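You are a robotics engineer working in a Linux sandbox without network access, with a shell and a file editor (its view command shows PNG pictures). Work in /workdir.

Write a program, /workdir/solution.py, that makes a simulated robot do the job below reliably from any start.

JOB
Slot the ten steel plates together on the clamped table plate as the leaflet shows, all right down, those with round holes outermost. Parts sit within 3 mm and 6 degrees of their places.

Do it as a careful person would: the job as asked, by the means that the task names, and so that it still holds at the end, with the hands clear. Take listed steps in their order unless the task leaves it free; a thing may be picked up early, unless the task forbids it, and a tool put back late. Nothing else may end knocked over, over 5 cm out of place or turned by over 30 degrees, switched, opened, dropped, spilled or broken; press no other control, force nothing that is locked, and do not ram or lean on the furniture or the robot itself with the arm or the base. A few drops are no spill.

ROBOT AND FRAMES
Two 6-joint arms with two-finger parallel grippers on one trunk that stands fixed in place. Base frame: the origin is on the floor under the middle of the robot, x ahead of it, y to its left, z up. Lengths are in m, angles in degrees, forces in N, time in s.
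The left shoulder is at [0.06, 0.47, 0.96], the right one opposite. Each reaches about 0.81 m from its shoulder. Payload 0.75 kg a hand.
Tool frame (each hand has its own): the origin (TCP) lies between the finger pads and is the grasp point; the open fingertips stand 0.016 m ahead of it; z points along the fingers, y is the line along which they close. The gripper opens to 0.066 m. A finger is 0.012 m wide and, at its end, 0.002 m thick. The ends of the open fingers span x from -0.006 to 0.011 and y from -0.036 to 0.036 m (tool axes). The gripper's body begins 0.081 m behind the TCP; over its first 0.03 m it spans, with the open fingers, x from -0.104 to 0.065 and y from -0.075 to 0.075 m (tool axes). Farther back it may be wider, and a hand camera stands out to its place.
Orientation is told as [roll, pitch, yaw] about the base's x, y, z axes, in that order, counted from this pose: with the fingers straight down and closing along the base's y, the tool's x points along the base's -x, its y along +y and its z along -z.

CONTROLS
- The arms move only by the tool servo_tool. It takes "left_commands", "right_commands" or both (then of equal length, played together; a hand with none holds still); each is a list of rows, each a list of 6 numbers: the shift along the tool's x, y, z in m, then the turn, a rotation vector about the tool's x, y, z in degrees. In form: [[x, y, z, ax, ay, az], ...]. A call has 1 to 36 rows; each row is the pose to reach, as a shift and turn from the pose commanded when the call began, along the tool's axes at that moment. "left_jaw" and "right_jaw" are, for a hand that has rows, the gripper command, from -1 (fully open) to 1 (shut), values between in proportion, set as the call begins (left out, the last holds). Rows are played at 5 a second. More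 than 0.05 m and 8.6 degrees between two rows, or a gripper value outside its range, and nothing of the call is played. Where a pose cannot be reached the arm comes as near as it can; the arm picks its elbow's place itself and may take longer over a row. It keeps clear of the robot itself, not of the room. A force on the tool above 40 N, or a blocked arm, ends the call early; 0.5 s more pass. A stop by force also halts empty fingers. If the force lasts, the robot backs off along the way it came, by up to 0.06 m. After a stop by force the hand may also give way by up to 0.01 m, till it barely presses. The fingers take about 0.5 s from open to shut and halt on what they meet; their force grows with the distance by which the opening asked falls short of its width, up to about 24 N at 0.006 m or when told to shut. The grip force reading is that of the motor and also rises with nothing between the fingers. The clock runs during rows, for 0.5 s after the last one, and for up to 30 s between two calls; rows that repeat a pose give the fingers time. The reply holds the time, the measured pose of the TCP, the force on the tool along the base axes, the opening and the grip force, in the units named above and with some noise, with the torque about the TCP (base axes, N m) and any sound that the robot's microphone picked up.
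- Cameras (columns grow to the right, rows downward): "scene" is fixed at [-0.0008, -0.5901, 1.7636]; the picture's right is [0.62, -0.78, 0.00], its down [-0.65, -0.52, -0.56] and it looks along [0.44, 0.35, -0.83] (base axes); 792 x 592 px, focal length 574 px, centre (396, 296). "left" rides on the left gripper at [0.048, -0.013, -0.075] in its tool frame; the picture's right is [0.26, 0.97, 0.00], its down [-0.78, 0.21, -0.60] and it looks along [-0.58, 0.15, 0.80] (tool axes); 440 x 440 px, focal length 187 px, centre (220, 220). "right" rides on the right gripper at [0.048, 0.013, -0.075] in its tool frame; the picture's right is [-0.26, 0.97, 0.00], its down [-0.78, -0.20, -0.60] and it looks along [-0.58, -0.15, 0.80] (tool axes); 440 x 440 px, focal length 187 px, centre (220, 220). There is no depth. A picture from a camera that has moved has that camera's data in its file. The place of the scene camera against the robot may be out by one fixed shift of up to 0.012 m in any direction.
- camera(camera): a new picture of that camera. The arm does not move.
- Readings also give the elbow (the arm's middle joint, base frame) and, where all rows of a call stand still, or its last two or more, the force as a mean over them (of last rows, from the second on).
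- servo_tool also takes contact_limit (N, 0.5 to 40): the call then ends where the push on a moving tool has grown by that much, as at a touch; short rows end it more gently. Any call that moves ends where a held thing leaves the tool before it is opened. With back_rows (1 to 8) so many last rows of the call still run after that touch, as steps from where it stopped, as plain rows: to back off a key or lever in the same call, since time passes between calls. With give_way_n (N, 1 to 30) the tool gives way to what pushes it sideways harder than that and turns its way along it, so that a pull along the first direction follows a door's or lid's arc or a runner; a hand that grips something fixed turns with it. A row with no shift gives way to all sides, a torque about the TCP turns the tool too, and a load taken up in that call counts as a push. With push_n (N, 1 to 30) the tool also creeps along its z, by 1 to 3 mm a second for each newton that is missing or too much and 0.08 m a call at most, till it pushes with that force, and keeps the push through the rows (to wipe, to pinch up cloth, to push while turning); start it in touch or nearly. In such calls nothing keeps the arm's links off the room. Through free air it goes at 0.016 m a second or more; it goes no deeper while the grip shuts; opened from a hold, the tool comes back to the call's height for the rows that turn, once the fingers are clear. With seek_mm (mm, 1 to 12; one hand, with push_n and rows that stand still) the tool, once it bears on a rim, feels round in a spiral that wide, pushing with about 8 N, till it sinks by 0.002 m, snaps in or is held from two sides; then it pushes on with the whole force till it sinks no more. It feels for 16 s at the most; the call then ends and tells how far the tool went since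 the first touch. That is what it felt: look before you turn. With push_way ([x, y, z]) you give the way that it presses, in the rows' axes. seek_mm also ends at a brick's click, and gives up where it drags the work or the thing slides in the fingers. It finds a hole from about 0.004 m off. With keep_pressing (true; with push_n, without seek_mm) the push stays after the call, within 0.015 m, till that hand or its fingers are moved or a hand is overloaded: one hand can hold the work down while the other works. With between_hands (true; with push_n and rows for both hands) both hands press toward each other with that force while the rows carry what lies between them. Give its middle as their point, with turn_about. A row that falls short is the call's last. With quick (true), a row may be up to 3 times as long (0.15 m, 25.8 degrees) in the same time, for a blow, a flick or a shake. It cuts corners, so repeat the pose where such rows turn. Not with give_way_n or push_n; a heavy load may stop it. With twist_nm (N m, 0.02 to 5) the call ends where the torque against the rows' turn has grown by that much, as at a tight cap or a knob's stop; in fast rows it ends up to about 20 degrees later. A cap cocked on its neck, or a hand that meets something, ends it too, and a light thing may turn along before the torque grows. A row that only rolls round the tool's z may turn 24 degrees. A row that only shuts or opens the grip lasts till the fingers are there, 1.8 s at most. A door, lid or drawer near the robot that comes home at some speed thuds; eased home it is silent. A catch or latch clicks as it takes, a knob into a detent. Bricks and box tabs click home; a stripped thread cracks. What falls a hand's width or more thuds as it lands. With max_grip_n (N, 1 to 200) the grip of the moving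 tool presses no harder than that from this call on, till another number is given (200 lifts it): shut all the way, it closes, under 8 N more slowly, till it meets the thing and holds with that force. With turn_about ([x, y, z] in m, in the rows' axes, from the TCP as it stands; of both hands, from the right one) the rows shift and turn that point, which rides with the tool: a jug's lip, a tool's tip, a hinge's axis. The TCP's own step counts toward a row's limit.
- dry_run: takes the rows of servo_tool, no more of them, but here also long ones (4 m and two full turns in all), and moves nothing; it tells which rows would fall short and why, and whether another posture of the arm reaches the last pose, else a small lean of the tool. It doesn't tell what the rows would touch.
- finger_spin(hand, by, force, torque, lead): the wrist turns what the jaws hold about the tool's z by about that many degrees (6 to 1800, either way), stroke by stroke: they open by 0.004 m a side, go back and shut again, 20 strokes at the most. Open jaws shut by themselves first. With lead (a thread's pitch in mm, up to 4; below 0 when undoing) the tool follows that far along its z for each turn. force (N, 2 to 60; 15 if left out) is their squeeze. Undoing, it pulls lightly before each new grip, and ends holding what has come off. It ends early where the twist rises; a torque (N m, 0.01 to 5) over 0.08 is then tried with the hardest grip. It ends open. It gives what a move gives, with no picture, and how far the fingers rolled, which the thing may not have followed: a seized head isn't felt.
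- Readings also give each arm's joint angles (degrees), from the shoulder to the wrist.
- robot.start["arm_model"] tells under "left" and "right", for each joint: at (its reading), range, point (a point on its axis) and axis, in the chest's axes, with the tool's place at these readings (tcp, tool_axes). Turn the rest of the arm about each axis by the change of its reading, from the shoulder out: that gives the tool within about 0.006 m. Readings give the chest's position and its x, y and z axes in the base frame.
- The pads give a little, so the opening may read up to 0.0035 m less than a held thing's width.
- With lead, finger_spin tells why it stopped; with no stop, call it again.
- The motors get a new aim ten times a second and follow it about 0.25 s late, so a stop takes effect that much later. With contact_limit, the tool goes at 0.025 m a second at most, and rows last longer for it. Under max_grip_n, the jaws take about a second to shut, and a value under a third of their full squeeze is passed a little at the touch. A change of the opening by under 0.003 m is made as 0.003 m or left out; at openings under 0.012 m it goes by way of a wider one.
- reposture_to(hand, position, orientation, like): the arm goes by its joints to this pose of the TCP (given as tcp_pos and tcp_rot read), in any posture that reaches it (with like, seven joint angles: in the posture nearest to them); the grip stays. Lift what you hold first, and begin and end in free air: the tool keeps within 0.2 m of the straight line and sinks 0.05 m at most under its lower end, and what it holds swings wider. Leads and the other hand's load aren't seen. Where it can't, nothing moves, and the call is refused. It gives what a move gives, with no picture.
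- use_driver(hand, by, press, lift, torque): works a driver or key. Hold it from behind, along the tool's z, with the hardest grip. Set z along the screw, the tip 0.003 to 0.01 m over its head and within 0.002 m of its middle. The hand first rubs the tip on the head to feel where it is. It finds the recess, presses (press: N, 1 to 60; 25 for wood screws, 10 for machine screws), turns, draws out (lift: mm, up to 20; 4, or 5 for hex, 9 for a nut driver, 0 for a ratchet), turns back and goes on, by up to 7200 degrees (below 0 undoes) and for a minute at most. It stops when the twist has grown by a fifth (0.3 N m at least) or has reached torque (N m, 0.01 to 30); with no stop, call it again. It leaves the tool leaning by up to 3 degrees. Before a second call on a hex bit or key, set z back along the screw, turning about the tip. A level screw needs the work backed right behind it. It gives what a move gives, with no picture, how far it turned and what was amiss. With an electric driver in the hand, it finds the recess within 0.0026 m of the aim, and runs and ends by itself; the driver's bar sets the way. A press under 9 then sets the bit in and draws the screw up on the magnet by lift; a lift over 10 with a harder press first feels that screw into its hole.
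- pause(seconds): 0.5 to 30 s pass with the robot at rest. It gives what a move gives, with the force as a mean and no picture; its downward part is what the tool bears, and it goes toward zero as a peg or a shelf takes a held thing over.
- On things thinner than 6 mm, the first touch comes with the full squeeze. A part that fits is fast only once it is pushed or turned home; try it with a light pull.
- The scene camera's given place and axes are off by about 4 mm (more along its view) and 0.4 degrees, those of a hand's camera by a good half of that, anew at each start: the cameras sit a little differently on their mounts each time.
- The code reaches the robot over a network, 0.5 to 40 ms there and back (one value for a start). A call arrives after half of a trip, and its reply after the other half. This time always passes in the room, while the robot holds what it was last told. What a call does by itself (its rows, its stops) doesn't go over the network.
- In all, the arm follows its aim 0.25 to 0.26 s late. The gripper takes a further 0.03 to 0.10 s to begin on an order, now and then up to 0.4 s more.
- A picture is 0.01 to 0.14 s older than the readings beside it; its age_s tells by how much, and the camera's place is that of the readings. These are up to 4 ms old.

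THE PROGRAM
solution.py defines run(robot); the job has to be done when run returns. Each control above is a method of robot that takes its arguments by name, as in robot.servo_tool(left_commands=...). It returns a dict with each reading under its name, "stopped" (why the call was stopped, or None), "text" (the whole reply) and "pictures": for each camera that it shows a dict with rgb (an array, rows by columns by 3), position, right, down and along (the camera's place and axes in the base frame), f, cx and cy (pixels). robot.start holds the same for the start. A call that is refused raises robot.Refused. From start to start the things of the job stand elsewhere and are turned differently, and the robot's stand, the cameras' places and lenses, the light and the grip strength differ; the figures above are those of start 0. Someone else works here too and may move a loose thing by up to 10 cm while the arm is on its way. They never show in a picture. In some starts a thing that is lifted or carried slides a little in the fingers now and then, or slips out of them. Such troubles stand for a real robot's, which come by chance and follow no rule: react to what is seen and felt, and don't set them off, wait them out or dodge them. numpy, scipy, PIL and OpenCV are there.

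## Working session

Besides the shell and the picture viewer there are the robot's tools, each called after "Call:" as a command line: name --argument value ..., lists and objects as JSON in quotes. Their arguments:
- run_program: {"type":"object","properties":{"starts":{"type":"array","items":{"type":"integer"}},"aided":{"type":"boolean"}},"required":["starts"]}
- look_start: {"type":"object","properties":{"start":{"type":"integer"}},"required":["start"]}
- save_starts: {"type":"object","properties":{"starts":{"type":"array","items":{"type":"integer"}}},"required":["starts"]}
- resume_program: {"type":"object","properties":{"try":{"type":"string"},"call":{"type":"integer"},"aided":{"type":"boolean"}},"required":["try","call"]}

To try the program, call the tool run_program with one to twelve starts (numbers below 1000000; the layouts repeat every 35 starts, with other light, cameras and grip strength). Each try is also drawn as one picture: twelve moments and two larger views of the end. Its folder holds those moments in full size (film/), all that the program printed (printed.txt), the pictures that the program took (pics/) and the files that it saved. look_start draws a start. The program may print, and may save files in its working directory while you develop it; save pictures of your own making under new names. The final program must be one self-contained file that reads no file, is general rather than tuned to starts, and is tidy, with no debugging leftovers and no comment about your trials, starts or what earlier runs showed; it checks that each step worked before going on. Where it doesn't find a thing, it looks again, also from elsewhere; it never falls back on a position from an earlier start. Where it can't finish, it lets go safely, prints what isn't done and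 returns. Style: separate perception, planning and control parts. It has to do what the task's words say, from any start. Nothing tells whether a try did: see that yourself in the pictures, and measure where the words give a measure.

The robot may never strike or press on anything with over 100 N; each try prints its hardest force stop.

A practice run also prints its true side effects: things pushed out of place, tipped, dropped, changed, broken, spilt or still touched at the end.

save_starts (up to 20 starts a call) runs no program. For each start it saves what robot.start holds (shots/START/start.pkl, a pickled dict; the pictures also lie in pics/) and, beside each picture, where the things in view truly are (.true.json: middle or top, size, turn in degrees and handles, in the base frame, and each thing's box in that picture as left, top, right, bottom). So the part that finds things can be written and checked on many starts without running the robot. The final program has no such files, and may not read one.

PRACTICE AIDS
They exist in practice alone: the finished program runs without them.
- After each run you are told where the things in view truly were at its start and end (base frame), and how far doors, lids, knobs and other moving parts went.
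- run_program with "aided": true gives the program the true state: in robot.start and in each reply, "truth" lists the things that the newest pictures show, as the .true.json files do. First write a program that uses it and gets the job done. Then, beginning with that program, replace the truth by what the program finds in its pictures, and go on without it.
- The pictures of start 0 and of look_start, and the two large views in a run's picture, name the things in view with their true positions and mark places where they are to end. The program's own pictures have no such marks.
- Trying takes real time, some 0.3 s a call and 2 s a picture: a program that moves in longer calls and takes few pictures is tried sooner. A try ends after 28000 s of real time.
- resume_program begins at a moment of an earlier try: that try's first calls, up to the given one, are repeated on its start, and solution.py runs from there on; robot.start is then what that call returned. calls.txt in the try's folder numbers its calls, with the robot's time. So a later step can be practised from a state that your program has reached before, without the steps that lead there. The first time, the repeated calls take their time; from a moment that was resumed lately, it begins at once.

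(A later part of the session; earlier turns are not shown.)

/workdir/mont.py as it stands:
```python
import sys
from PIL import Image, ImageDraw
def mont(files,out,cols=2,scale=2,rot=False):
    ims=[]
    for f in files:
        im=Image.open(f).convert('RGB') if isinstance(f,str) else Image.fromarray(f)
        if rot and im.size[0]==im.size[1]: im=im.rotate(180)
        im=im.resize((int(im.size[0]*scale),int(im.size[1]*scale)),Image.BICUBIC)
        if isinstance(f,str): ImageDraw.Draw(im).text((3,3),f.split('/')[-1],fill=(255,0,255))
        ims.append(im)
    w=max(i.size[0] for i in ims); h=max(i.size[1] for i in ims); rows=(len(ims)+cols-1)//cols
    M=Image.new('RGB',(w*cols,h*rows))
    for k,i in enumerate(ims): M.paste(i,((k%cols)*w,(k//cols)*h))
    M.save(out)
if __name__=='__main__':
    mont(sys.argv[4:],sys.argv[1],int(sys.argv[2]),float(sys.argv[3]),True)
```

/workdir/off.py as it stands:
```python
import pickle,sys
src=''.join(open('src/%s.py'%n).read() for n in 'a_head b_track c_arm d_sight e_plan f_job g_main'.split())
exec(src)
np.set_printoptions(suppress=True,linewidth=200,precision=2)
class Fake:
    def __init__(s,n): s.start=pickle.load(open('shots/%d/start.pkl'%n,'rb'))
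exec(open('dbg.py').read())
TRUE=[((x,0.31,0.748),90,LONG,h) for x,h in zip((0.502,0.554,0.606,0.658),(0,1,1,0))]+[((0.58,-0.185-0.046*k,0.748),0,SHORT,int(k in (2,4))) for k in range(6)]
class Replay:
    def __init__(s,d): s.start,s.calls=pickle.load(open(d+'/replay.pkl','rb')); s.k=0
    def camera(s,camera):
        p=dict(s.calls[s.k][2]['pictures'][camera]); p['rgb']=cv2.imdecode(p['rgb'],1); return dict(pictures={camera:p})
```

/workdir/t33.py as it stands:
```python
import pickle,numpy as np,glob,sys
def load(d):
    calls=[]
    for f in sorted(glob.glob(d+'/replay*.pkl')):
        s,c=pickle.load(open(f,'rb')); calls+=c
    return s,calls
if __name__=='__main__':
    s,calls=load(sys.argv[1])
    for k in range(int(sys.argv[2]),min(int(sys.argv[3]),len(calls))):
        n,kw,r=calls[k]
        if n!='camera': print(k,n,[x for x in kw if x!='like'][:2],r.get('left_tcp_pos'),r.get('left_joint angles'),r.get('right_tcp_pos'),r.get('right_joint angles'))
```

```bash
cd /workdir; for n in 13 25 1; do echo "#### $n"; sed -n '/NEXT/,$p' runs/077_start$n/log.txt | cut -c1-230 | sed 's/off \[[^]]*\]//' | awk '/take_stock/{exit} {print}' | head -70; done
```

```text
#### 13
NEXT [ 0.57 -0.43  0.76] -114.77123831875686 True True
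=== plate [ 0.57 -0.43  0.76] to [ 0.57 -0.07  0.75] call 82
> lay_flat c82
> reach_for c82
   go r [-0.4 -1.   0.1  0.3 -0.1  0.1] q [ 0. 45. 71.  7. 65. -9.] F [2.9, 0.2, 2.7] w 0.0659
#28 c84  r surprise [ 0.6  6.5  4.7 -0.2 -1.3 -1.2] sup 0.52
      plate moved [-0.1  0.3  0.1 -0.1 -0.1 -0.1] sup [0.48]  ERR [-2.3  0.1  2.4] yaw -0.1 tilt 114.8/115
   go r [ 0.6  2.1  2.6  0.3 -0.1  0.1] q [  0.  49.  69.   7.  64. -11.] F [-10.0, 1.7, 5.9] w 0.0655
#29 c86  r surprise [-0.1  0.1  0.1 -0.1 -0.4 -0.2] sup 0.57
      plate moved [-0.1 -0.1 -0.1 -0.  -0.1 -0.1] sup [0.48]  ERR [-2.2  0.2  2.6] yaw 0.0 tilt 114.9/115
   go r [ 1.6  4.3  7.1  0.4 -0.7  0.3] q [  0.  50.  69.   7.  62. -11.] F [-12.1, 3.2, 10.8] w 0.0651
> scoop c87
   go r [ 2.2 -0.5  4.4  0.1  0.2  0.6] q [ -0.  51.  69.   7.  62. -11.] F [-11.9, 1.2, 15.4] w 0.0555
   go r [ 3.7 -4.9  4.7 -0.2 -0.3 -0.4] q [  0.  50.  69.   7.  62. -10.] F [11.8, -3.5, 4.4] w 0.0562
> close_on c89
#30 c91 GLANCE [ 0.1  0.7  0.   0.3 -0.2 -1.1] sup 0.50
   STOPPED call 92 time_s: 504.3
left_tcp_pos: [0.4134, 0.3, 0.9872]
left_tcp_rot: [-1.6, 3.0, -30.3]
left_wrist_force: [-1.2, 1.1, -0.8]
left_moment: [-0.13, -0.11, 0.01]
left_width: 0.0659
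left_gripper_force: 0.1
left_joint angles: [25.0, 9.6, 0.0, 91.8, 1.3, 81.7, -5.5]
left_elbow: [0.1589, 0.4239, 1.2461]
right_tcp_pos: [0.5874, -0.446, 0.7694]
right_tcp_rot: [6.3, -0.9, 6.4]
right_wrist_force: [-0.7, 0.5, -0.1]
> let_go c92
> withdraw c93
   go r [-1.6  0.4 -6.7  0.2  0.7 -0. ] q [ 0. 45. 70.  7. 66. -9.] F [-1.4, 0.8, -5.2] w 0.0633
#31 c95  r surprise [-0.3  0.1  0.4 -0.  -0.3 -0. ] sup 0.58
      plate moved [ 0.1  0.6  0.4  2.5  0.1 -0.1] sup [0.53]  ERR [-2.6 -0.5  3.1] yaw -0.2 tilt 112.2/115
> lay_flat c96
> reach_for c96
   go r [ 0.8 -1.1  0.3  0.3 -0.2 -0. ] q [  0.  47.  69.   5.  66. -10.] F [2.9, 0.5, 3.2] w 0.0659
#32 c98  r surprise [-0.7  0.8 -0.4 -0.3 -0.1  0.1] sup 0.55
      plate moved [-0.2  0.   0.1  0.   0.   0. ] sup [0.49]  ERR [-2.4 -0.6  3.1] yaw -0.2 tilt 112.2/115
   go r [ 0.9  0.3 -0.   0.  -0.3  0.1] q [  0.  49.  69.   5.  64. -10.] F [2.8, -0.5, 3.0] w 0.0659
#33 c100  r surprise [-0.2 -0.3 -0.7  0.4 -0.  -0.3] sup 0.56
      plate moved [ 0.1 -0.3 -0.4  0.2  0.2 -0.2] sup [0.59]  ERR [-2.6 -0.4  3.6] yaw -0.3 tilt 111.9/115
   go r [ 0.8  3.3  5.2  0.2 -0.1 -0.3] q [ 1. 51. 69.  5. 63. -9.] F [-17.0, 1.6, 11.2] w 0.0655
> scoop c101
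   go r [ 1.2 -0.7  2.2 -0.2  0.3  0.4] q [ 1. 51. 69.  5. 63. -9.] F [-4.8, 1.0, 16.1] w 0.0551
   go r [ 0.8 -5.3  2.5 -0.2  0.1 -0.2] q [ 1. 50. 69.  5. 62. -8.] F [9.9, -3.1, 5.2] w 0.0559
> close_on c103
#34 c105 GLANCE [ 0.1  0.9 -0.1  0.1 -0.2 -1. ] sup 0.50
   STOPPED call 106 time_s: 527.2
left_tcp_pos: [0.4134, 0.3, 0.9872]
left_tcp_rot: [-1.6, 3.0, -30.3]
left_wrist_force: [0.1, 0.7, -0.8]
left_moment: [-0.15, -0.1, 0.02]
left_width: 0.0659
left_gripper_force: 0.1
left_joint angles: [25.0, 9.6, 0.0, 91.8, 1.3, 81.7, -5.5]
left_elbow: [0.1589, 0.4239, 1.2461]
right_tcp_pos: [0.5843, -0.4475, 0.772]
right_tcp_rot: [4.7, -0.1, 6.7]
right_wrist_force: [0.0, 1.0, 0.0]
rig
> let_go c106
> withdraw c107
   go r [-0.8  0.  -4.3  0.1  0.2  0.1] q [ 1. 45. 70.  5. 66. -8.] F [4.7, -0.7, -5.5] w 0.0629
#35 c109  r surprise [-0.3  0.3 -0.1 -0.1 -0.3  0. ] sup 0.56
      plate moved [ 0.   0.5 -0.3  0.4 -0.6  0.4] sup [0.52]  ERR [-1.3 -0.1  3. ] yaw 0.2 tilt 111.8/115
> pick_up c110
> reach_for c110
   go r [ 0.8  2.2  1.7  0.1 -0.1  0.2] q [  1.  47.  69.   5.  66. -10.] F [3.3, 0.1, 2.8] w 0.0659
#36 c112  r surprise [-0.1  0.8 -0.4 -0.3 -0.1  0. ] sup 0.57
      plate moved [ 0.  -0.  -0.1 -0.   0.2 -0. ] sup [0.52]  ERR [-1.4 -0.   3.1] yaw 0.0 tilt 111.8/115
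#### 25
NEXT [ 0.58 -0.42  0.73] -114.65836826888084 True True
=== plate [ 0.58 -0.42  0.73] to [ 0.58 -0.06  0.73] call 82
> lay_flat c82
> reach_for c82
   go r [ 1.3 -0.4  2.  -0.2 -0.2  0.2] q [-2. 46. 70. 12. 66. -6.] F [4.2, 0.2, 3.9] w 0.0657
#28 c84  r surprise [ 1.8  0.1 -0.3  0.6 -1.5  0.1] sup 0.62
      plate moved [ 0.3  0.1 -0.5  0.   0.1 -0.1] sup [0.58]  ERR [-1.4 -0.   2.2] yaw -0.1 tilt 114.6/115
   go r [-0.   2.6  3.3  0.1 -0.3  0.4] q [-2. 48. 70. 12. 66. -6.] F [-9.4, 0.8, 5.2] w 0.0655
#29 c86  r surprise [ 0.3 -0.3  0.3  0.   0.  -0.1] sup 0.62
      plate moved [ 0.  -0.3 -0.  -0.  -0.1  0.1] sup [0.61]  ERR [-1.4 -0.1  2.5] yaw -0.1 tilt 114.6/115
   go r [ 2.9  4.1  8.   0.3 -0.7  0.3] q [-2. 50. 70. 12. 64. -6.] F [-10.3, 3.2, 10.4] w 0.0651
> scoop c87
   go r [ 2.6  0.8  7.   0.1 -0.2  0.1] q [-2. 50. 70. 12. 63. -6.] F [5.5, 0.6, 18.5] w 0.0554
   go r [ 2.9 -4.4  6.9 -0.2 -0.2 -0.5] q [-2. 50. 70. 12. 63. -5.] F [3.7, -4.0, 20.5] w 0.0558
> close_on c89
#30 c91 GLANCE [-0.5 -0.  -0.4 -0.3 -0.  -0.5] sup 0.60
   STOPPED call 92 time_s: 505.4
left_tcp_pos: [0.4, 0.2943, 1.0186]
left_tcp_rot: [-6.8, 1.8, -23.2]
left_wrist_force: [-1.8, 0.7, -2.6]
left_moment: [0.01, -0.16, 0.03]
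left_width: 0.066
left_gripper_force: 0.2
left_joint angles: [23.8, 5.9, 0.0, 90.9, 6.9, 85.0, -0.1]
left_elbow: [0.142, 0.4339, 1.2521]
right_tcp_pos: [0.5823, -0.4506, 0.7726]
right_tcp_rot: [10.2, 1.6, -1.9]
right_wrist_force: [-9.3, 0.6, -0.2]

> let_go c92
> withdraw c93
   go r [-3.5  0.8 -7.2  0.1  0.7  0.4] q [-2. 45. 70. 11. 67. -5.] F [0.9, 0.0, -5.7] w 0.0628
#31 c95  r surprise [-0.   0.6 -0.2  0.1 -0.2 -0. ] sup 0.60
      plate moved [-1.1  0.8 -0.6  0.7 -0.  -0.1] sup [0.6]  ERR [-1.   0.2  1.8] yaw -0.0 tilt 114.0/115
> lay_flat c96
> reach_for c96
   go r [ 0.7  0.2  0.   0.2 -0.  -0.1] q [-2. 47. 69. 11. 68. -5.] F [3.3, 0.7, 3.2] w 0.0658
#32 c98  r surprise [-0.3  0.2 -0.3  0.  -0.   0.1] sup 0.63
      plate moved [-0.  -0.2 -0.   0.1 -0.  -0. ] sup [0.6]  ERR [-0.9  0.1  2.1] yaw -0.0 tilt 113.9/115
   go r [ 0.9  0.2 -0.3  0.2 -0.  -0.1] q [-2. 49. 69. 12. 66. -5.] F [4.0, 0.1, 3.1] w 0.0658
#33 c100  r surprise [-0.1 -0.3 -0.1  0.2 -0.1 -0.1] sup 0.58
      plate moved [ 0.1 -0.4 -0.1 -0.   0.1 -0. ] sup [0.64]  ERR [-1.   0.1  2.5] yaw -0.1 tilt 113.9/115
   go r [ 2.6  3.5  7.7  0.3 -0.6  0.1] q [-2. 50. 69. 12. 64. -6.] F [0.1, 1.4, 11.7] w 0.0654
> scoop c101
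   go r [ 2.1  0.8  6.7  0.  -0.2 -0.1] q [-2. 50. 69. 12. 64. -6.] F [6.8, 1.2, 17.9] w 0.0556
   go r [ 2.2 -4.3  6.6 -0.4 -0.6 -0.5] q [-2. 50. 70. 11. 63. -5.] F [-3.6, -2.4, 18.9] w 0.056
> close_on c103
#34 c105 GLANCE [ 0.1  0.6 -0.3 -0.1 -0.  -0.2] sup 0.63
   STOPPED call 106 time_s: 528.0
left_tcp_pos: [0.4001, 0.2942, 1.0186]
left_tcp_rot: [-6.8, 1.8, -23.2]
left_wrist_force: [-3.7, 1.5, -2.4]
left_moment: [0.01, -0.17, 0.02]
left_width: 0.066
left_gripper_force: 0.1
left_joint angles: [23.8, 5.9, 0.0, 90.9, 6.9, 85.0, -0.1]
left_elbow: [0.142, 0.4339, 1.2521]
right_tcp_pos: [0.5821, -0.4493, 0.7718]
right_tcp_rot: [10.0, 1.6, -1.6]
right_wrist_force: [8.1, 0.2, 0.2]
> let_go c106
> withdraw c107
   go r [-4.4  0.7 -6.7 -0.   1.   0.1] q [-2. 45. 70. 11. 68. -4.] F [2.3, 0.0, -4.1] w 0.063
#35 c109  r surprise [ 0.1  0.5  0.  -0.1 -0.1  0.1] sup 0.62
      plate moved [ 0.8  0.2  0.  -0.   0.   0. ] sup [0.59]  ERR [-0.7  0.3  1.6] yaw -0.1 tilt 114.0/115
> pick_up c110
> reach_for c110
   go r [ 0.7 -2.1  0.7 -0.   0.1  0. ] q [-2. 47. 69. 11. 68. -5.] F [1.7, -0.6, 3.8] w 0.066
#36 c112  r surprise [-0.1  0.2 -0.2 -0.  -0.   0. ] sup 0.63
      plate moved [ 0.1 -0.4 -0.1  0.1 -0.1 -0.1] sup [0.6]  ERR [-0.9  0.2  2.1] yaw -0.0 tilt 113.9/115
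#### 1
NEXT [ 0.6  -0.44  0.74] -87.13443764482878 True False
=== plate [ 0.6  -0.44  0.74] to [ 0.59 -0.08  0.75] call 68
> pick_up c68
> reach_for c68
   go r [ 0.9  0.7 -0.3  0.1 -0.1  0.2] q [ 0. 50. 63.  0. 70.  6.] F [3.4, -0.1, 3.1] w 0.0659
#22 c70  r surprise [ 4.3 -3.9 -0.4 -0.7 -0.6 -0.3] sup 0.56
      plate moved [ 0.2  0.1 -0.1 -0.1  0.   0. ] sup [0.79]  ERR [-0.8  0.7  2.3] yaw -0.9 tilt 87.3/90
   go r [ 0.4 -0.9 -0.8 -0.1 -0.1  0.3] q [ 0. 51. 65.  1. 68.  5.] F [-2.4, -1.9, 3.3] w 0.0659
#23 c72  r surprise [ 0.2 -0.2 -0.1 -0.3  0.1  0. ] sup 0.45
      plate moved [ 0.1 -0.2 -0.2 -0.1  0.   0. ] sup [0.78]  ERR [-0.9  0.9  2.5] yaw -0.9 tilt 87.4/90
   go r [ 2.2 -1.6  8.6 -0.2 -0.6 -0.3] q [ 0. 52. 65.  1. 66.  6.] F [5.6, -0.4, 17.3] w 0.0659
> close_on c73
PRINT Looking again, since the right hand did not get hold of the plate
```

```bash
cd /workdir && for n in 10 17; do echo "#### $n"; sed -n '/INJECT/,$p' runs/077_start$n/log.txt | cut -c1-200 | grep -v " 0.27 " | tail -32; done; sed -n '/    def choose/,$p' src/d_sight.py
```

```text
#### 10
    0.17 False  [ 579.6 -231.6  747.5] yaw -0.1 holes 0.08 [0.   0.   0.   0.   0.44 0.57 0.35 0.51]
    0.17 False  [ 579.5 -323.6  747.4] yaw 179.9 holes 0.11 [0.   0.   0.   0.   0.36 0.47 0.44 0.42]
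    0.17 True  [ 579.8 -370.   747.1] yaw -0.1 holes 0.53 [0.   0.   0.   0.   0.48 0.5  0.53 0.47]
    0.17 False  [733.5 -62.  751.6] yaw 95.0 holes 0.25 [0.   0.3  0.17 0.   0.32 0.43 0.24 0.45]
#21 c65  l surprise [ 0.4  0.7 -0.5  0.1  0.2  0.1] sup 0.60 r surprise [-0.4  0.  -0.1  0.1 -0.1 -0. ] sup 0.56
> straighten c65
#22 c67  l surprise [ 0.1  0.1 -0.  -0.   0.  -0. ] sup 0.59 r surprise [ 0.4  0.5  0.4  0.1 -0.2 -0. ] sup 0.55
> retreat c67
> retreat c68
NEXT [ 0.58 -0.27  0.73] 0.08381195810219673 True False
Traceback (most recent call last):
  File "solution.py", line 2513, in run
    try: _run(robot)
         ~~~~^^^^^^^
  File "solution.py", line 2415, in run
    job.do()
    ~~~~~~^^
  File "solution.py", line 2600, in do
    j.fill_next()
    ~~~~~~~~~~~^^
  File "solution.py", line 2252, in fill_next
    plate, seat = self.next_step()
                  ~~~~~~~~~~~~~~^^
  File "solution.py", line 2169, in next_step
    plate = self.next_plate(*self.open_seats[0][1:])
  File "solution.py", line 2592, in next_plate
    if not p.fallen: raise SystemError('none fallen')
                     ^^^^^^^^^^^^^^^^^^^^^^^^^^^^^^^^
SystemError: none fallen

PRINT SystemError('none fallen')
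real time 583
#### 17
    0.17 False  [ 579.8 -185.   748.1] yaw 0.0 holes 0.14 [0.34 0.   0.   0.   0.58 0.65 0.57 0.69]
    0.17 False  [ 580.  -323.1  747.8] yaw 180.0 holes 0.13 [0.   0.   0.   0.   0.49 0.59 0.64 0.54]
    0.17 False  [ 579.8 -231.1  748. ] yaw -0.1 holes 0.10 [0.   0.   0.   0.   0.57 0.71 0.53 0.6 ]
    0.17 True  [ 580.  -369.1  747.6] yaw 0.1 holes 0.83 [0.   0.   0.   0.   0.6  0.68 0.73 0.61]
#20 c64  l surprise [ 0.3  0.2  0.4  0.2 -0.1 -0.1] sup 0.67 r surprise [ 0.2  0.3  0.1 -0.1 -0.  -0. ] sup 0.68
> straighten c64
#21 c66  l surprise [ 0.  -0.1  0.1  0.   0.   0. ] sup 0.66 r surprise [ 1.5  1.2  0.5  0.2 -0.3 -0. ] sup 0.67
> retreat c66
> retreat c67
NEXT [ 0.59 -0.28  0.74] 0.15406646477108452 True False
Traceback (most recent call last):
  File "solution.py", line 2513, in run
    try: _run(robot)
         ~~~~^^^^^^^
  File "solution.py", line 2415, in run
    job.do()
    ~~~~~~^^
  File "solution.py", line 2600, in do
    j.fill_next()
    ~~~~~~~~~~~^^
  File "solution.py", line 2252, in fill_next
    plate, seat = self.next_step()
                  ~~~~~~~~~~~~~~^^
  File "solution.py", line 2169, in next_step
    plate = self.next_plate(*self.open_seats[0][1:])
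  File "solution.py", line 2592, in next_plate
    if not p.fallen: raise SystemError('none fallen')
                     ^^^^^^^^^^^^^^^^^^^^^^^^^^^^^^^^
SystemError: none fallen

PRINT SystemError('none fallen')
real time 584
    def choose(self):
        """Keep as many guesses as there are plates: those that all pictures bear out best, stray ones last."""
        fits = {plate: self.refit(plate) for plate in self.guesses}
        fits = {plate: fit for plate, fit in fits.items() if not self.sight.rules_out(plate)}
        self.guesses = [plate for plate, (value, _) in fits.items() if value > 0]
        by_chance = np.clip(0.35 - 0.005 * len(self.views), 0.28, 0.33)
        ranked = [(value * (2 * seen) ** 3 if plate.fallen else value, plate) for plate, (value, seen) in fits.items()
                  if value > (90 if plate.fallen else 10) and seen > by_chance + 0.1 * plate.fallen]
        found = best_distinct(ranked, Plate.overlaps, len(ranked))
        for plate in found:
            expected = sum(map(plate.abreast, found)) > 1 or any(map(plate.overlaps, self.hints))
            plate.likely = fits[plate][1] > by_chance + 0.2 if plate.fallen else expected
        strays = [plate for plate in found if not plate.likely and fits[plate][1] > SEEN]
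        chosen = self.sight.slotted + [plate for plate in found if plate.likely] + strays
        self.sight.plates = [plate for length, count in self.COUNTS.items()
                             for plate in [plate for plate in chosen if plate.length == length][:count]]

    def holes(self, plate):
        """How well the pictures show round holes in a plate. It counts as well if they were seen there before."""
        plate.set_holed(True)
        seen = []
        for view in self.views:
            eye = apply(inverse(plate.world), view.frame.world[:3, 3])
            if abs(eye[1]) > 0.3 * np.linalg.norm(eye):
                outline = Outline(view, plate, self.sight.parts, 1.5)
                seen += list(outline.support()[plate.shape.loop[outline.index] > 0])
        return sum(seen) / (len(seen) + 10) + 0.12 * any(hint.holed and hint.matches(plate) for hint in self.hints)

    def complete(self):
        """Whether all plates are found in two pictures each, and the holed ones clearly told from the rest."""
        sight, clear = self.sight, True
        for length, count in self.COUNTS.items():
            plates = [plate for plate in sight.plates if plate.length == length]
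            holes = [self.holes(plate) if plate in sight.loose else float(plate.holed) for plate in plates]
            plain, holed = sorted([0] * 3 + holes)[-3:-1]
            for plate, seen in zip(plates, holes):
                plate.set_holed(seen >= max(holed, 0.22))
            clear &= len(plates) == count and holed > max(1.4 * plain, 0.22)
        sightings = [sum(support([view], [plate], sight.parts) > SEEN for view in self.views) for plate in sight.loose]
        return clear and min(sightings, default=2) >= 2 and all(plate.likely for plate in sight.loose)
```

```bash
cd /workdir && for n in 10 17; do echo "#### $n"; sed -n '/INJECT/,/NEXT/p' runs/077_start$n/log.txt | cut -c1-160 | grep -v " 0.27 " | grep "SURVEY\|0.17\|^#" | grep -v " -185\| -23[01]\| -27[67]\| -32[23]\| -36[89]\| -370"; done; python3 mont.py v/a.png 4 1.1 runs/077_start10/f01[789]_right.jpg runs/077_start10/f020_right.jpg runs/077_start17/f01[6789]_right.jpg; ls t4*.py -t | head -3; grep -ln "add_fallen\|Survey(" t*.py an*.py
```

```text
#### 10
#12 c41  l surprise [ 0.1 -1.3  0.9 -0.4  0.6  0. ] sup 0.61 r surprise [-1.  -0.9 -0.7  0.1 -0.7  0.1] sup 0.58
#13 c45  l surprise [ 0.3 -0.2 -0.5  0.  -0.  -0.2] sup 0.72
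#14 c47  l surprise [-0.3  0.2 -0.5 -0.1 -0.1  0.1] sup 0.66
#15 c49  l surprise [ 0.5 -0.3  0.2 -0.   0.1  0.1] sup 0.60
#16 c51  l surprise [-0.2  0.1 -0.1  0.1 -0.2  0.1] sup 0.61
#17 c54  r surprise [ 0.5  0.3  0.9 -0.   0.2  0. ] sup 0.56
#18 c56  r surprise [-1.6  1.1  1.1 -0.4  0.  -0.3] sup 0.47
#19 c58  r surprise [-0.8 -1.1  0.5 -0.2 -0.3  0.1] sup 0.45
#20 c60  r surprise [-0.7  0.7 -0.2 -0.1 -0.1 -0.1] sup 0.54
SURVEY True table [  3.2   2.7 -14.9   0.    0.   -0.1]
    0.17 False  [733.5 -62.  751.6] yaw 95.0 holes 0.25 [0.   0.3  0.17 0.   0.32 0.43 0.24 0.45]
SURVEY True table [  3.2   2.7 -14.9   0.    0.   -0.1]
    0.17 False  [733.5 -62.  751.6] yaw 95.0 holes 0.25 [0.   0.3  0.17 0.   0.32 0.43 0.24 0.45]
#21 c65  l surprise [ 0.4  0.7 -0.5  0.1  0.2  0.1] sup 0.60 r surprise [-0.4  0.  -0.1  0.1 -0.1 -0. ] sup 0.56
#22 c67  l surprise [ 0.1  0.1 -0.  -0.   0.  -0. ] sup 0.59 r surprise [ 0.4  0.5  0.4  0.1 -0.2 -0. ] sup 0.55
#### 17
#11 c40  l surprise [ 0.2 -1.3 -3.1 -0.  -1.3 -0.8] sup 0.70 r surprise [ 0.2 -0.3 -0.6 -0.2  0.8  0.8] sup 0.72
#12 c44  l surprise [-0.8  1.4 -0.7  0.2  0.1  0.1] sup 0.67
#13 c46  l surprise [ 0.9 -1.6  1.1  0.2 -0.1 -0.1] sup 0.66
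#14 c48  l surprise [-0.7 -1.2 -1.6  0.   0.3 -0.1] sup 0.67
#15 c50  l surprise [ 0.2  0.1  0.6 -0.  -0.1 -0.1] sup 0.70
#16 c53  r surprise [0.1 1.7 0.1 0.1 0.2 1. ] sup 0.67
#17 c55  r surprise [ 0.9 -0.4 -1.2 -0.  -0.2 -0.2] sup 0.67
#18 c57  r surprise [-0.   1.1 -0.5  0.1 -0.1  0.1] sup 0.62
#19 c59  r surprise [-0.5  0.3 -0.3 -0.  -0.2  0.1] sup 0.64
SURVEY True table [10.5 -2.9 -8.1  0.   0.  -0.5]
SURVEY True table [10.5 -2.9 -8.1  0.   0.  -0.5]
#20 c64  l surprise [ 0.3  0.2  0.4  0.2 -0.1 -0.1] sup 0.67 r surprise [ 0.2  0.3  0.1 -0.1 -0.  -0. ] sup 0.68
#21 c66  l surprise [ 0.  -0.1  0.1  0.   0.   0. ] sup 0.66 r surprise [ 1.5  1.2  0.5  0.2 -0.3 -0. ] sup 0.67
t49.py
t48.py
t47.py
t13.py
t24.py
t25.py
t39.py
t40.py
t47.py
t9.py
```

View /workdir/v/a.png

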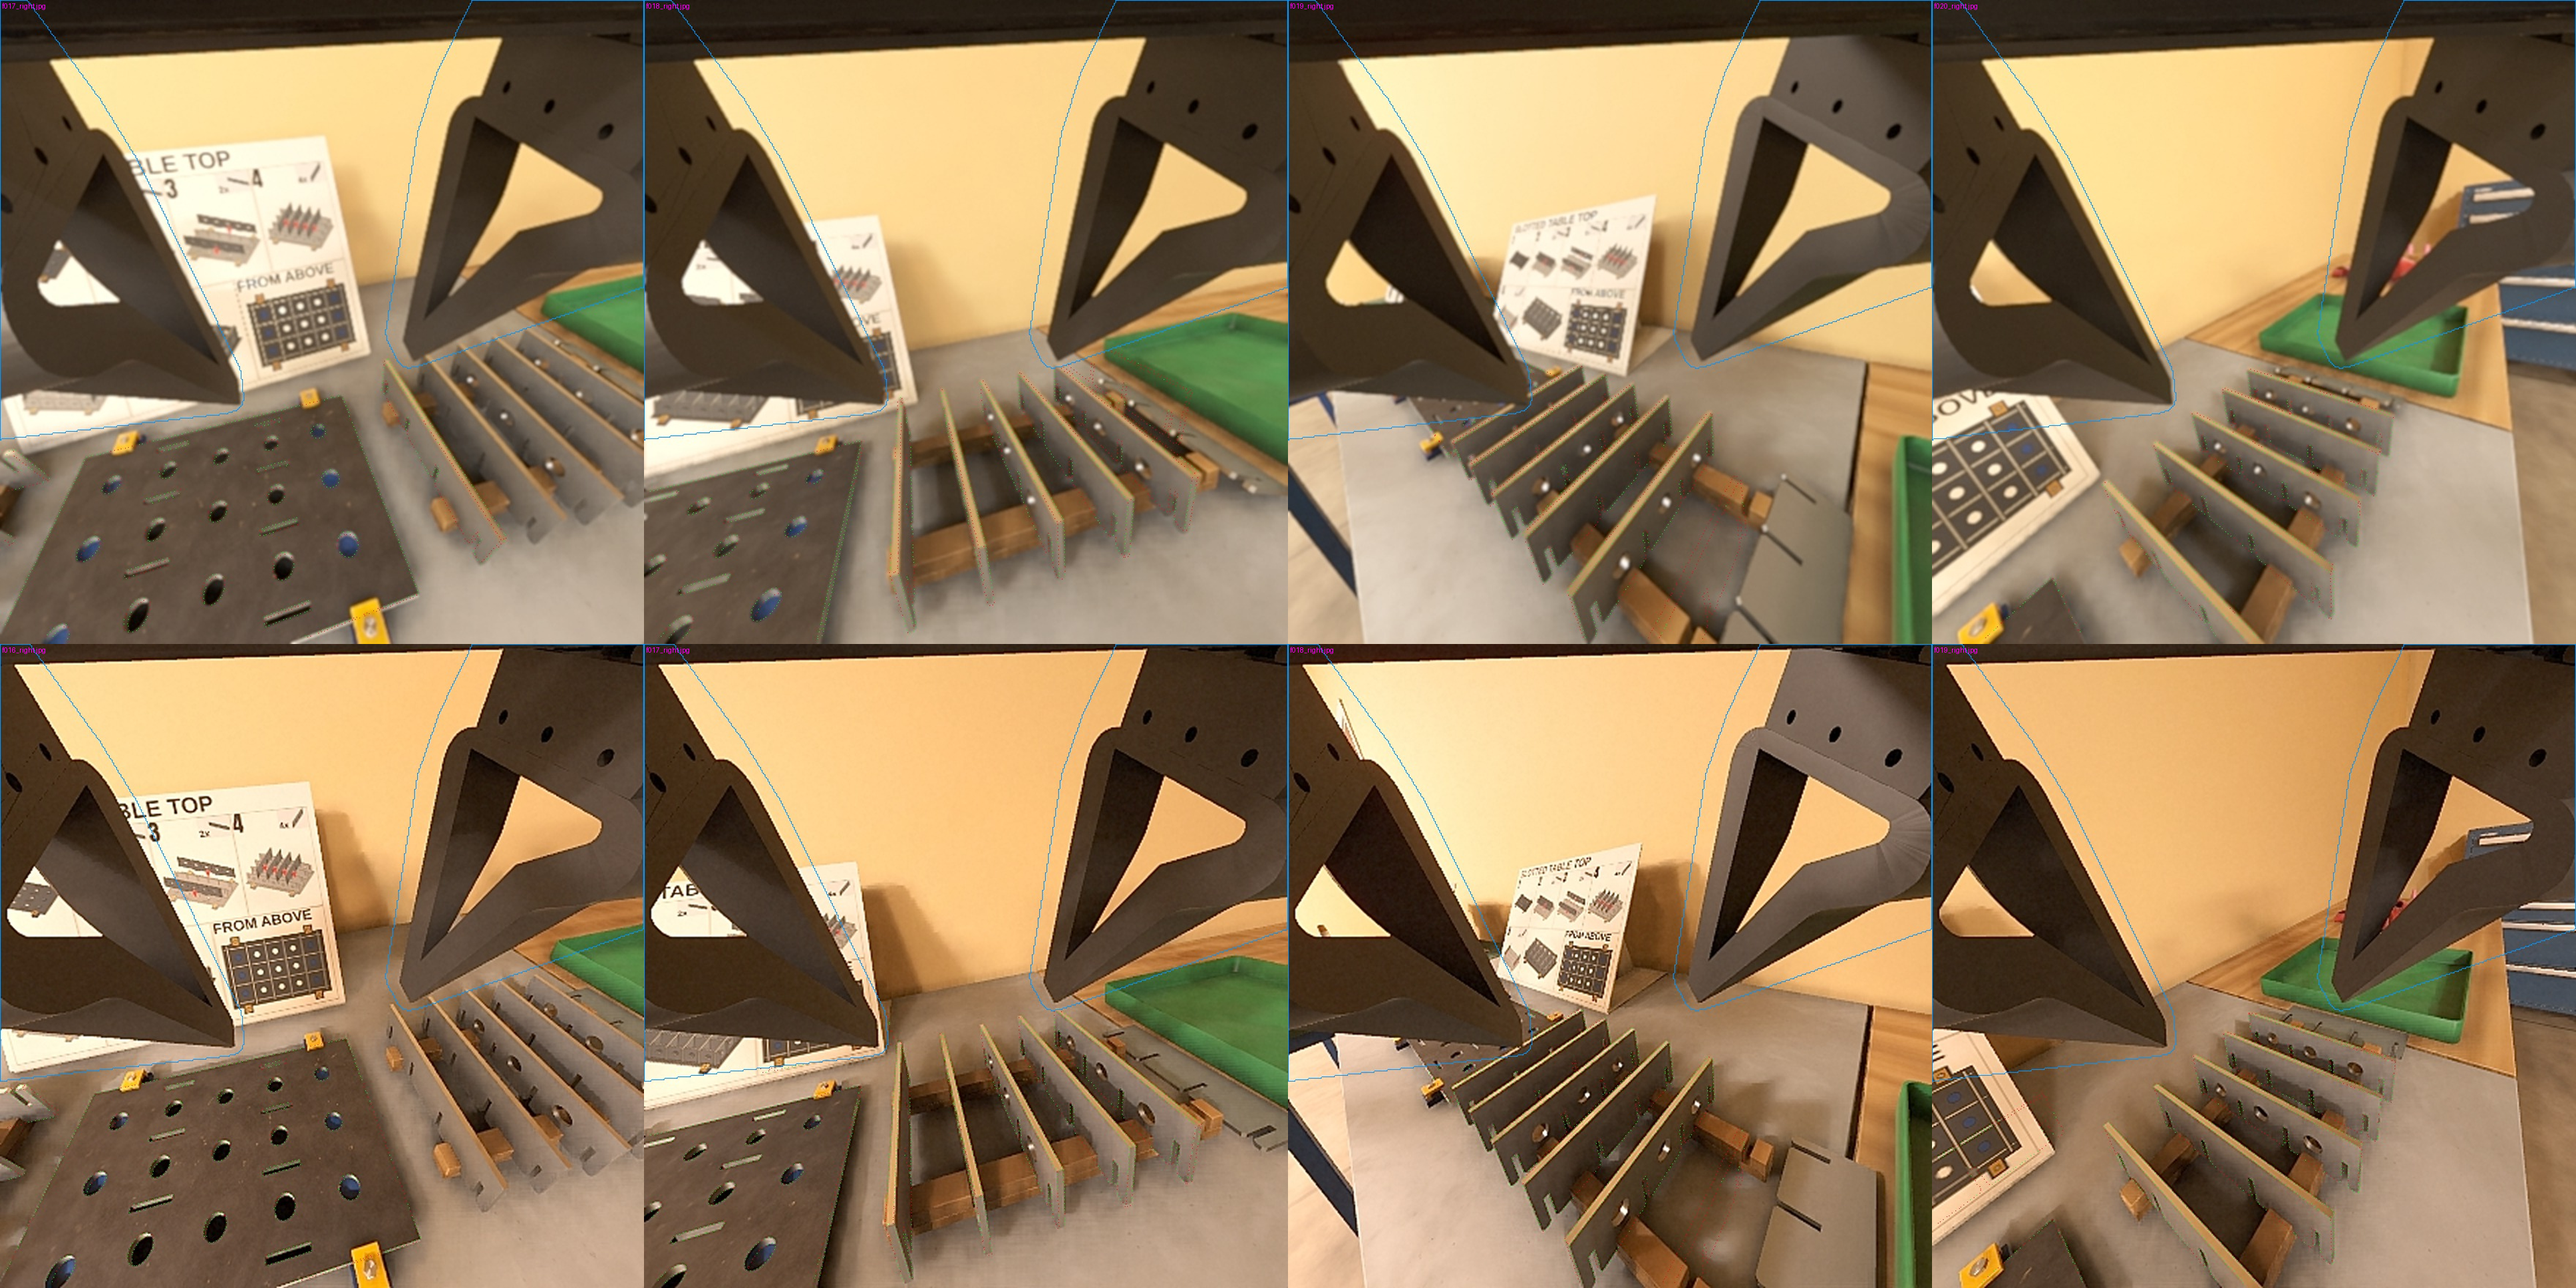

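```bash
cd /workdir && sed -n '/INJECT/,/NEXT/p' runs/077_start17/log.txt | cut -c1-160 | grep -v " 0.27 " | grep "SURVEY\| 0.17 " ; sed -n '/INJECT/,/NEXT/p' runs/077_start13/log.txt | cut -c1-200 | grep "SURVEY\| 0.17 " | grep -v " -18[45]\| -23[01]\| -27[67]\| -32[23]\| -36[89]\| -370"; cat t47.py; grep -n "^#\|call" runs/077_start25/calls.txt | head -5; sed -n 80,86p runs/077_start25/calls.txt | cut -c1-150;  sed -n 66,72p runs/077_start1/calls.txt | cut -c1-150; nproc
```

```text
SURVEY True table [10.5 -2.9 -8.1  0.   0.  -0.5]
    0.17 True  [ 579.9 -277.2  747.9] yaw -0.0 holes 0.84 [0.   0.   0.   0.   0.68 0.68 0.73 0.69]
    0.17 False  [ 579.8 -185.   748.1] yaw 0.0 holes 0.14 [0.34 0.   0.   0.   0.58 0.65 0.57 0.69]
    0.17 False  [ 580.  -323.1  747.8] yaw 180.0 holes 0.13 [0.   0.   0.   0.   0.49 0.59 0.64 0.54]
    0.17 False  [ 579.8 -231.1  748. ] yaw -0.1 holes 0.10 [0.   0.   0.   0.   0.57 0.71 0.53 0.6 ]
    0.17 True  [ 580.  -369.1  747.6] yaw 0.1 holes 0.83 [0.   0.   0.   0.   0.6  0.68 0.73 0.61]
SURVEY True table [10.5 -2.9 -8.1  0.   0.  -0.5]
    0.17 True  [ 579.9 -277.2  747.9] yaw -0.0 holes 0.84 [0.   0.   0.   0.   0.68 0.68 0.73 0.69]
    0.17 False  [ 579.8 -185.   748.1] yaw 0.0 holes 0.14 [0.34 0.   0.   0.   0.58 0.65 0.57 0.69]
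    0.17 False  [ 580.  -323.1  747.8] yaw 180.0 holes 0.13 [0.   0.   0.   0.   0.49 0.59 0.64 0.54]
    0.17 False  [ 579.8 -231.1  748. ] yaw -0.1 holes 0.10 [0.   0.   0.   0.   0.57 0.71 0.53 0.6 ]
    0.17 True  [ 580.  -369.1  747.6] yaw 0.1 holes 0.83 [0.   0.   0.   0.   0.6  0.68 0.73 0.61]
SURVEY False table [-9.2  1.3 -2.1  0.   0.   0.1]
    0.17 False STRAY [ 754.1 -471.7  742.7] yaw -0.4 holes 0.09 [0.   0.   0.   0.   0.18 0.65 0.17]
SURVEY False table [-9.2  1.3 -2.1  0.   0.   0.1]
    0.17 False STRAY [ 754.7 -471.6  742.3] yaw -0.3 holes 0.10 [0.   0.   0.   0.   0.18 0.66 0.17]
SURVEY False table [-9.2  1.3 -2.1  0.   0.   0.1]
    0.17 False STRAY [ 580.  -429.1  762.2] yaw -0.1 holes 0.06 [0.   0.   0.   0.   0.26 0.23 0.44 0.   0.   0.   0.25 0.42 0.43]
SURVEY True table [-9.2  1.3 -2.1  0.   0.   0.1]
    0.17 False  [ 580.7 -429.3  763.3] yaw -0.2 holes 0.01 [0.   0.   0.   0.   0.53 0.36 0.49 0.   0.   0.   0.48 0.49 0.43]
exec(open('t40.py').read().split("if __name__")[0])
for f in sys.argv[1:]:
    v=survey(f); s=v.sight; print(f)
    W=lambda P: pose((0.58,0.005,0.754))@inverse(s.table.world)@P
    def desc(p):
        w=W(p.world); return '%.2f %s yaw %.1f pitch %.1f tilt %.1f ev %.0f sup %.2f %s'%(p.length,(apply(w,(0,0,0.022))*1000).round(1),np.arctan2(w[1,0],w[0,0])/DEG,np.arcsin(w[2,0])/DEG,tilt_of(w),evidence(v.views,p,v.solids(p)),support(v.views,[p],v.solids(p)),'' if p.likely else 'STRAY')
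    odd=lambda p: abs(tilt_of(p.world))>1.5 or abs(p.world[2,0])>0.02 or not any(np.linalg.norm(W(p.world)[:3,3]-t[0])<0.005 for t in TRUE)
    v.add_askew(v.upset[0]); c=v.complete()
    print('  askew',c,[desc(p) for p in s.loose if odd(p)])
    if not c:
        v.add_fallen(); print('  fallen',v.complete(),'usual %.2f'%support(v.views,[p for p in s.plates if not odd(p)],s.parts))
        for p in s.loose:
            if odd(p): print('     ',desc(p))
        print('      others',[desc(p) for p in sorted([p for p in v.guesses if p.fallen and not any(map(p.overlaps,s.loose))],key=lambda p:-support(v.views,[p],v.solids(p)))[:1]])
80 484.9 s camera
81 487.9 s reposture_to
82 489.3 s reposture_to
83 492.8 s servo_tool
84 492.8 s camera
85 495.4 s servo_tool
86 495.4 s camera
66 255.8 s camera
67 258.8 s reposture_to
68 260.0 s reposture_to
69 263.6 s servo_tool
70 263.6 s camera
71 266.1 s servo_tool
72 266.1 s camera
2
```

```bash
cd /workdir && cat t40.py; echo ------; cat t39.py; ls sv
```

```text
import time
exec(open('off.py').read())
def survey(f):
    o=pickle.load(open(f,'rb'))
    def P(d):
        p=Plate(d['world'],d['length'],d['holed']); p.likely=d['likely']; p.seat=d['seat']; p.expected,p.covariance=d['fr'][1:]; return p
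    s=Sight.__new__(Sight); s.table=Frame(o['table'],shape=TABLE_SHAPE); s.slotted=[P(d) for d in o['slotted']]
    v=Survey.__new__(Survey); v.sight=s; v.guesses=[P(d) for d in o['guesses']]; v.hints=[P(d) for d in o['hints']]; v.upset=[P(d) for d in o['upset']]
    s.plates=s.slotted+[v.guesses[k] for k in o['loose']]; v.views=[]
    for w in o['views']:
        h=Frame(w['hand'][0]); h.expected,h.covariance=w['hand'][1:]; x=View(w['pic'],Frame(w['cam'],h)); x.hidden=w['hidden']; v.views.append(x)
    return v
def show(v):
    s=v.sight
    for p in v.guesses:
        if p.fallen:
            W=pose((0.58,0.005,0.754))@inverse(s.table.world)@p.world
            print('  ','CHOSEN' if p in s.plates else '      ',(apply(W,MIDDLE)*1000).round(1),'yaw %.1f tilt %.1f'%(np.arctan2(W[1,0],W[0,0])/DEG,tilt_of(W)),'ev %.0f sup %.2f'%(evidence(v.views,p,v.solids(p)),support(v.views,[p],v.solids(p))))
if __name__=='__main__':
  for f in sys.argv[1:]:
    v=survey(f); t=time.time(); print(f,[u.world[:3,3].round(3) for u in v.upset]); v.add_fallen(); print('time %.0f'%(time.time()-t)); show(v)
------
# replay a run's replies through the built solution and save the survey at each add_fallen
import sys,os,pickle,numpy as np,cv2
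from t33 import load
d=os.path.abspath(sys.argv[1]); name=os.path.basename(d); code=open(sys.argv[2]).read()
os.makedirs('/tmp/rp/'+name,exist_ok=True); os.chdir('/tmp/rp/'+name)
exec(code)
class End(BaseException): pass
class Rep:
    class Refused(Exception): pass
    def __init__(s): s.start,s.calls=load(d); s.k=0
    def __getattr__(s,n):
        def g(**kw):
            if s.k>=len(s.calls) or s.calls[s.k][0]!=n: raise End('diverged at %d'%s.k)
            r=dict(s.calls[s.k][2],text=''); s.k+=1
            if n=='camera': r['pictures']={k:dict(p,rgb=cv2.imdecode(p['rgb'],1)) for k,p in r['pictures'].items()}
            return r
        return g
R=Rep(); _af=Survey.add_fallen
def af(v):
    s=v.sight
    fr=lambda f:(f.local,f.expected,f.covariance)
    pl=lambda p:dict(world=p.world,length=p.length,holed=p.holed,likely=p.likely,seat=p.seat,fr=fr(p))
    out=dict(table=s.table.world,slotted=[pl(p) for p in s.slotted],loose=[v.guesses.index(p) for p in s.loose],guesses=[pl(p) for p in v.guesses],hints=[pl(p) for p in v.hints],upset=[pl(p) for p in v.upset],
      views=[dict(pic=dict(rgb=w.rgb,f=w.focal,cx=w.centre[0]+.5,cy=w.centre[1]+.5),hidden=w.hidden,cam=w.frame.local,hand=fr(w.frame.parent)) for w in v.views])
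    pickle.dump(out,open('/workdir/sv/%s_%d.pkl'%(name,R.k),'wb')); _af(v)
Survey.add_fallen=af
try: run(R)
except End as e: sys.stdout.write('%s %s\n'%(name,e))
042_start19_156.pkl
042_start1_218.pkl
042_start1_71.pkl
042_start2_71.pkl
042_start5_162.pkl
043_start10_234.pkl
043_start10_248.pkl
043_start10_266.pkl
055_start6_115.pkl
055_start8_236.pkl
055_start8_336.pkl
```

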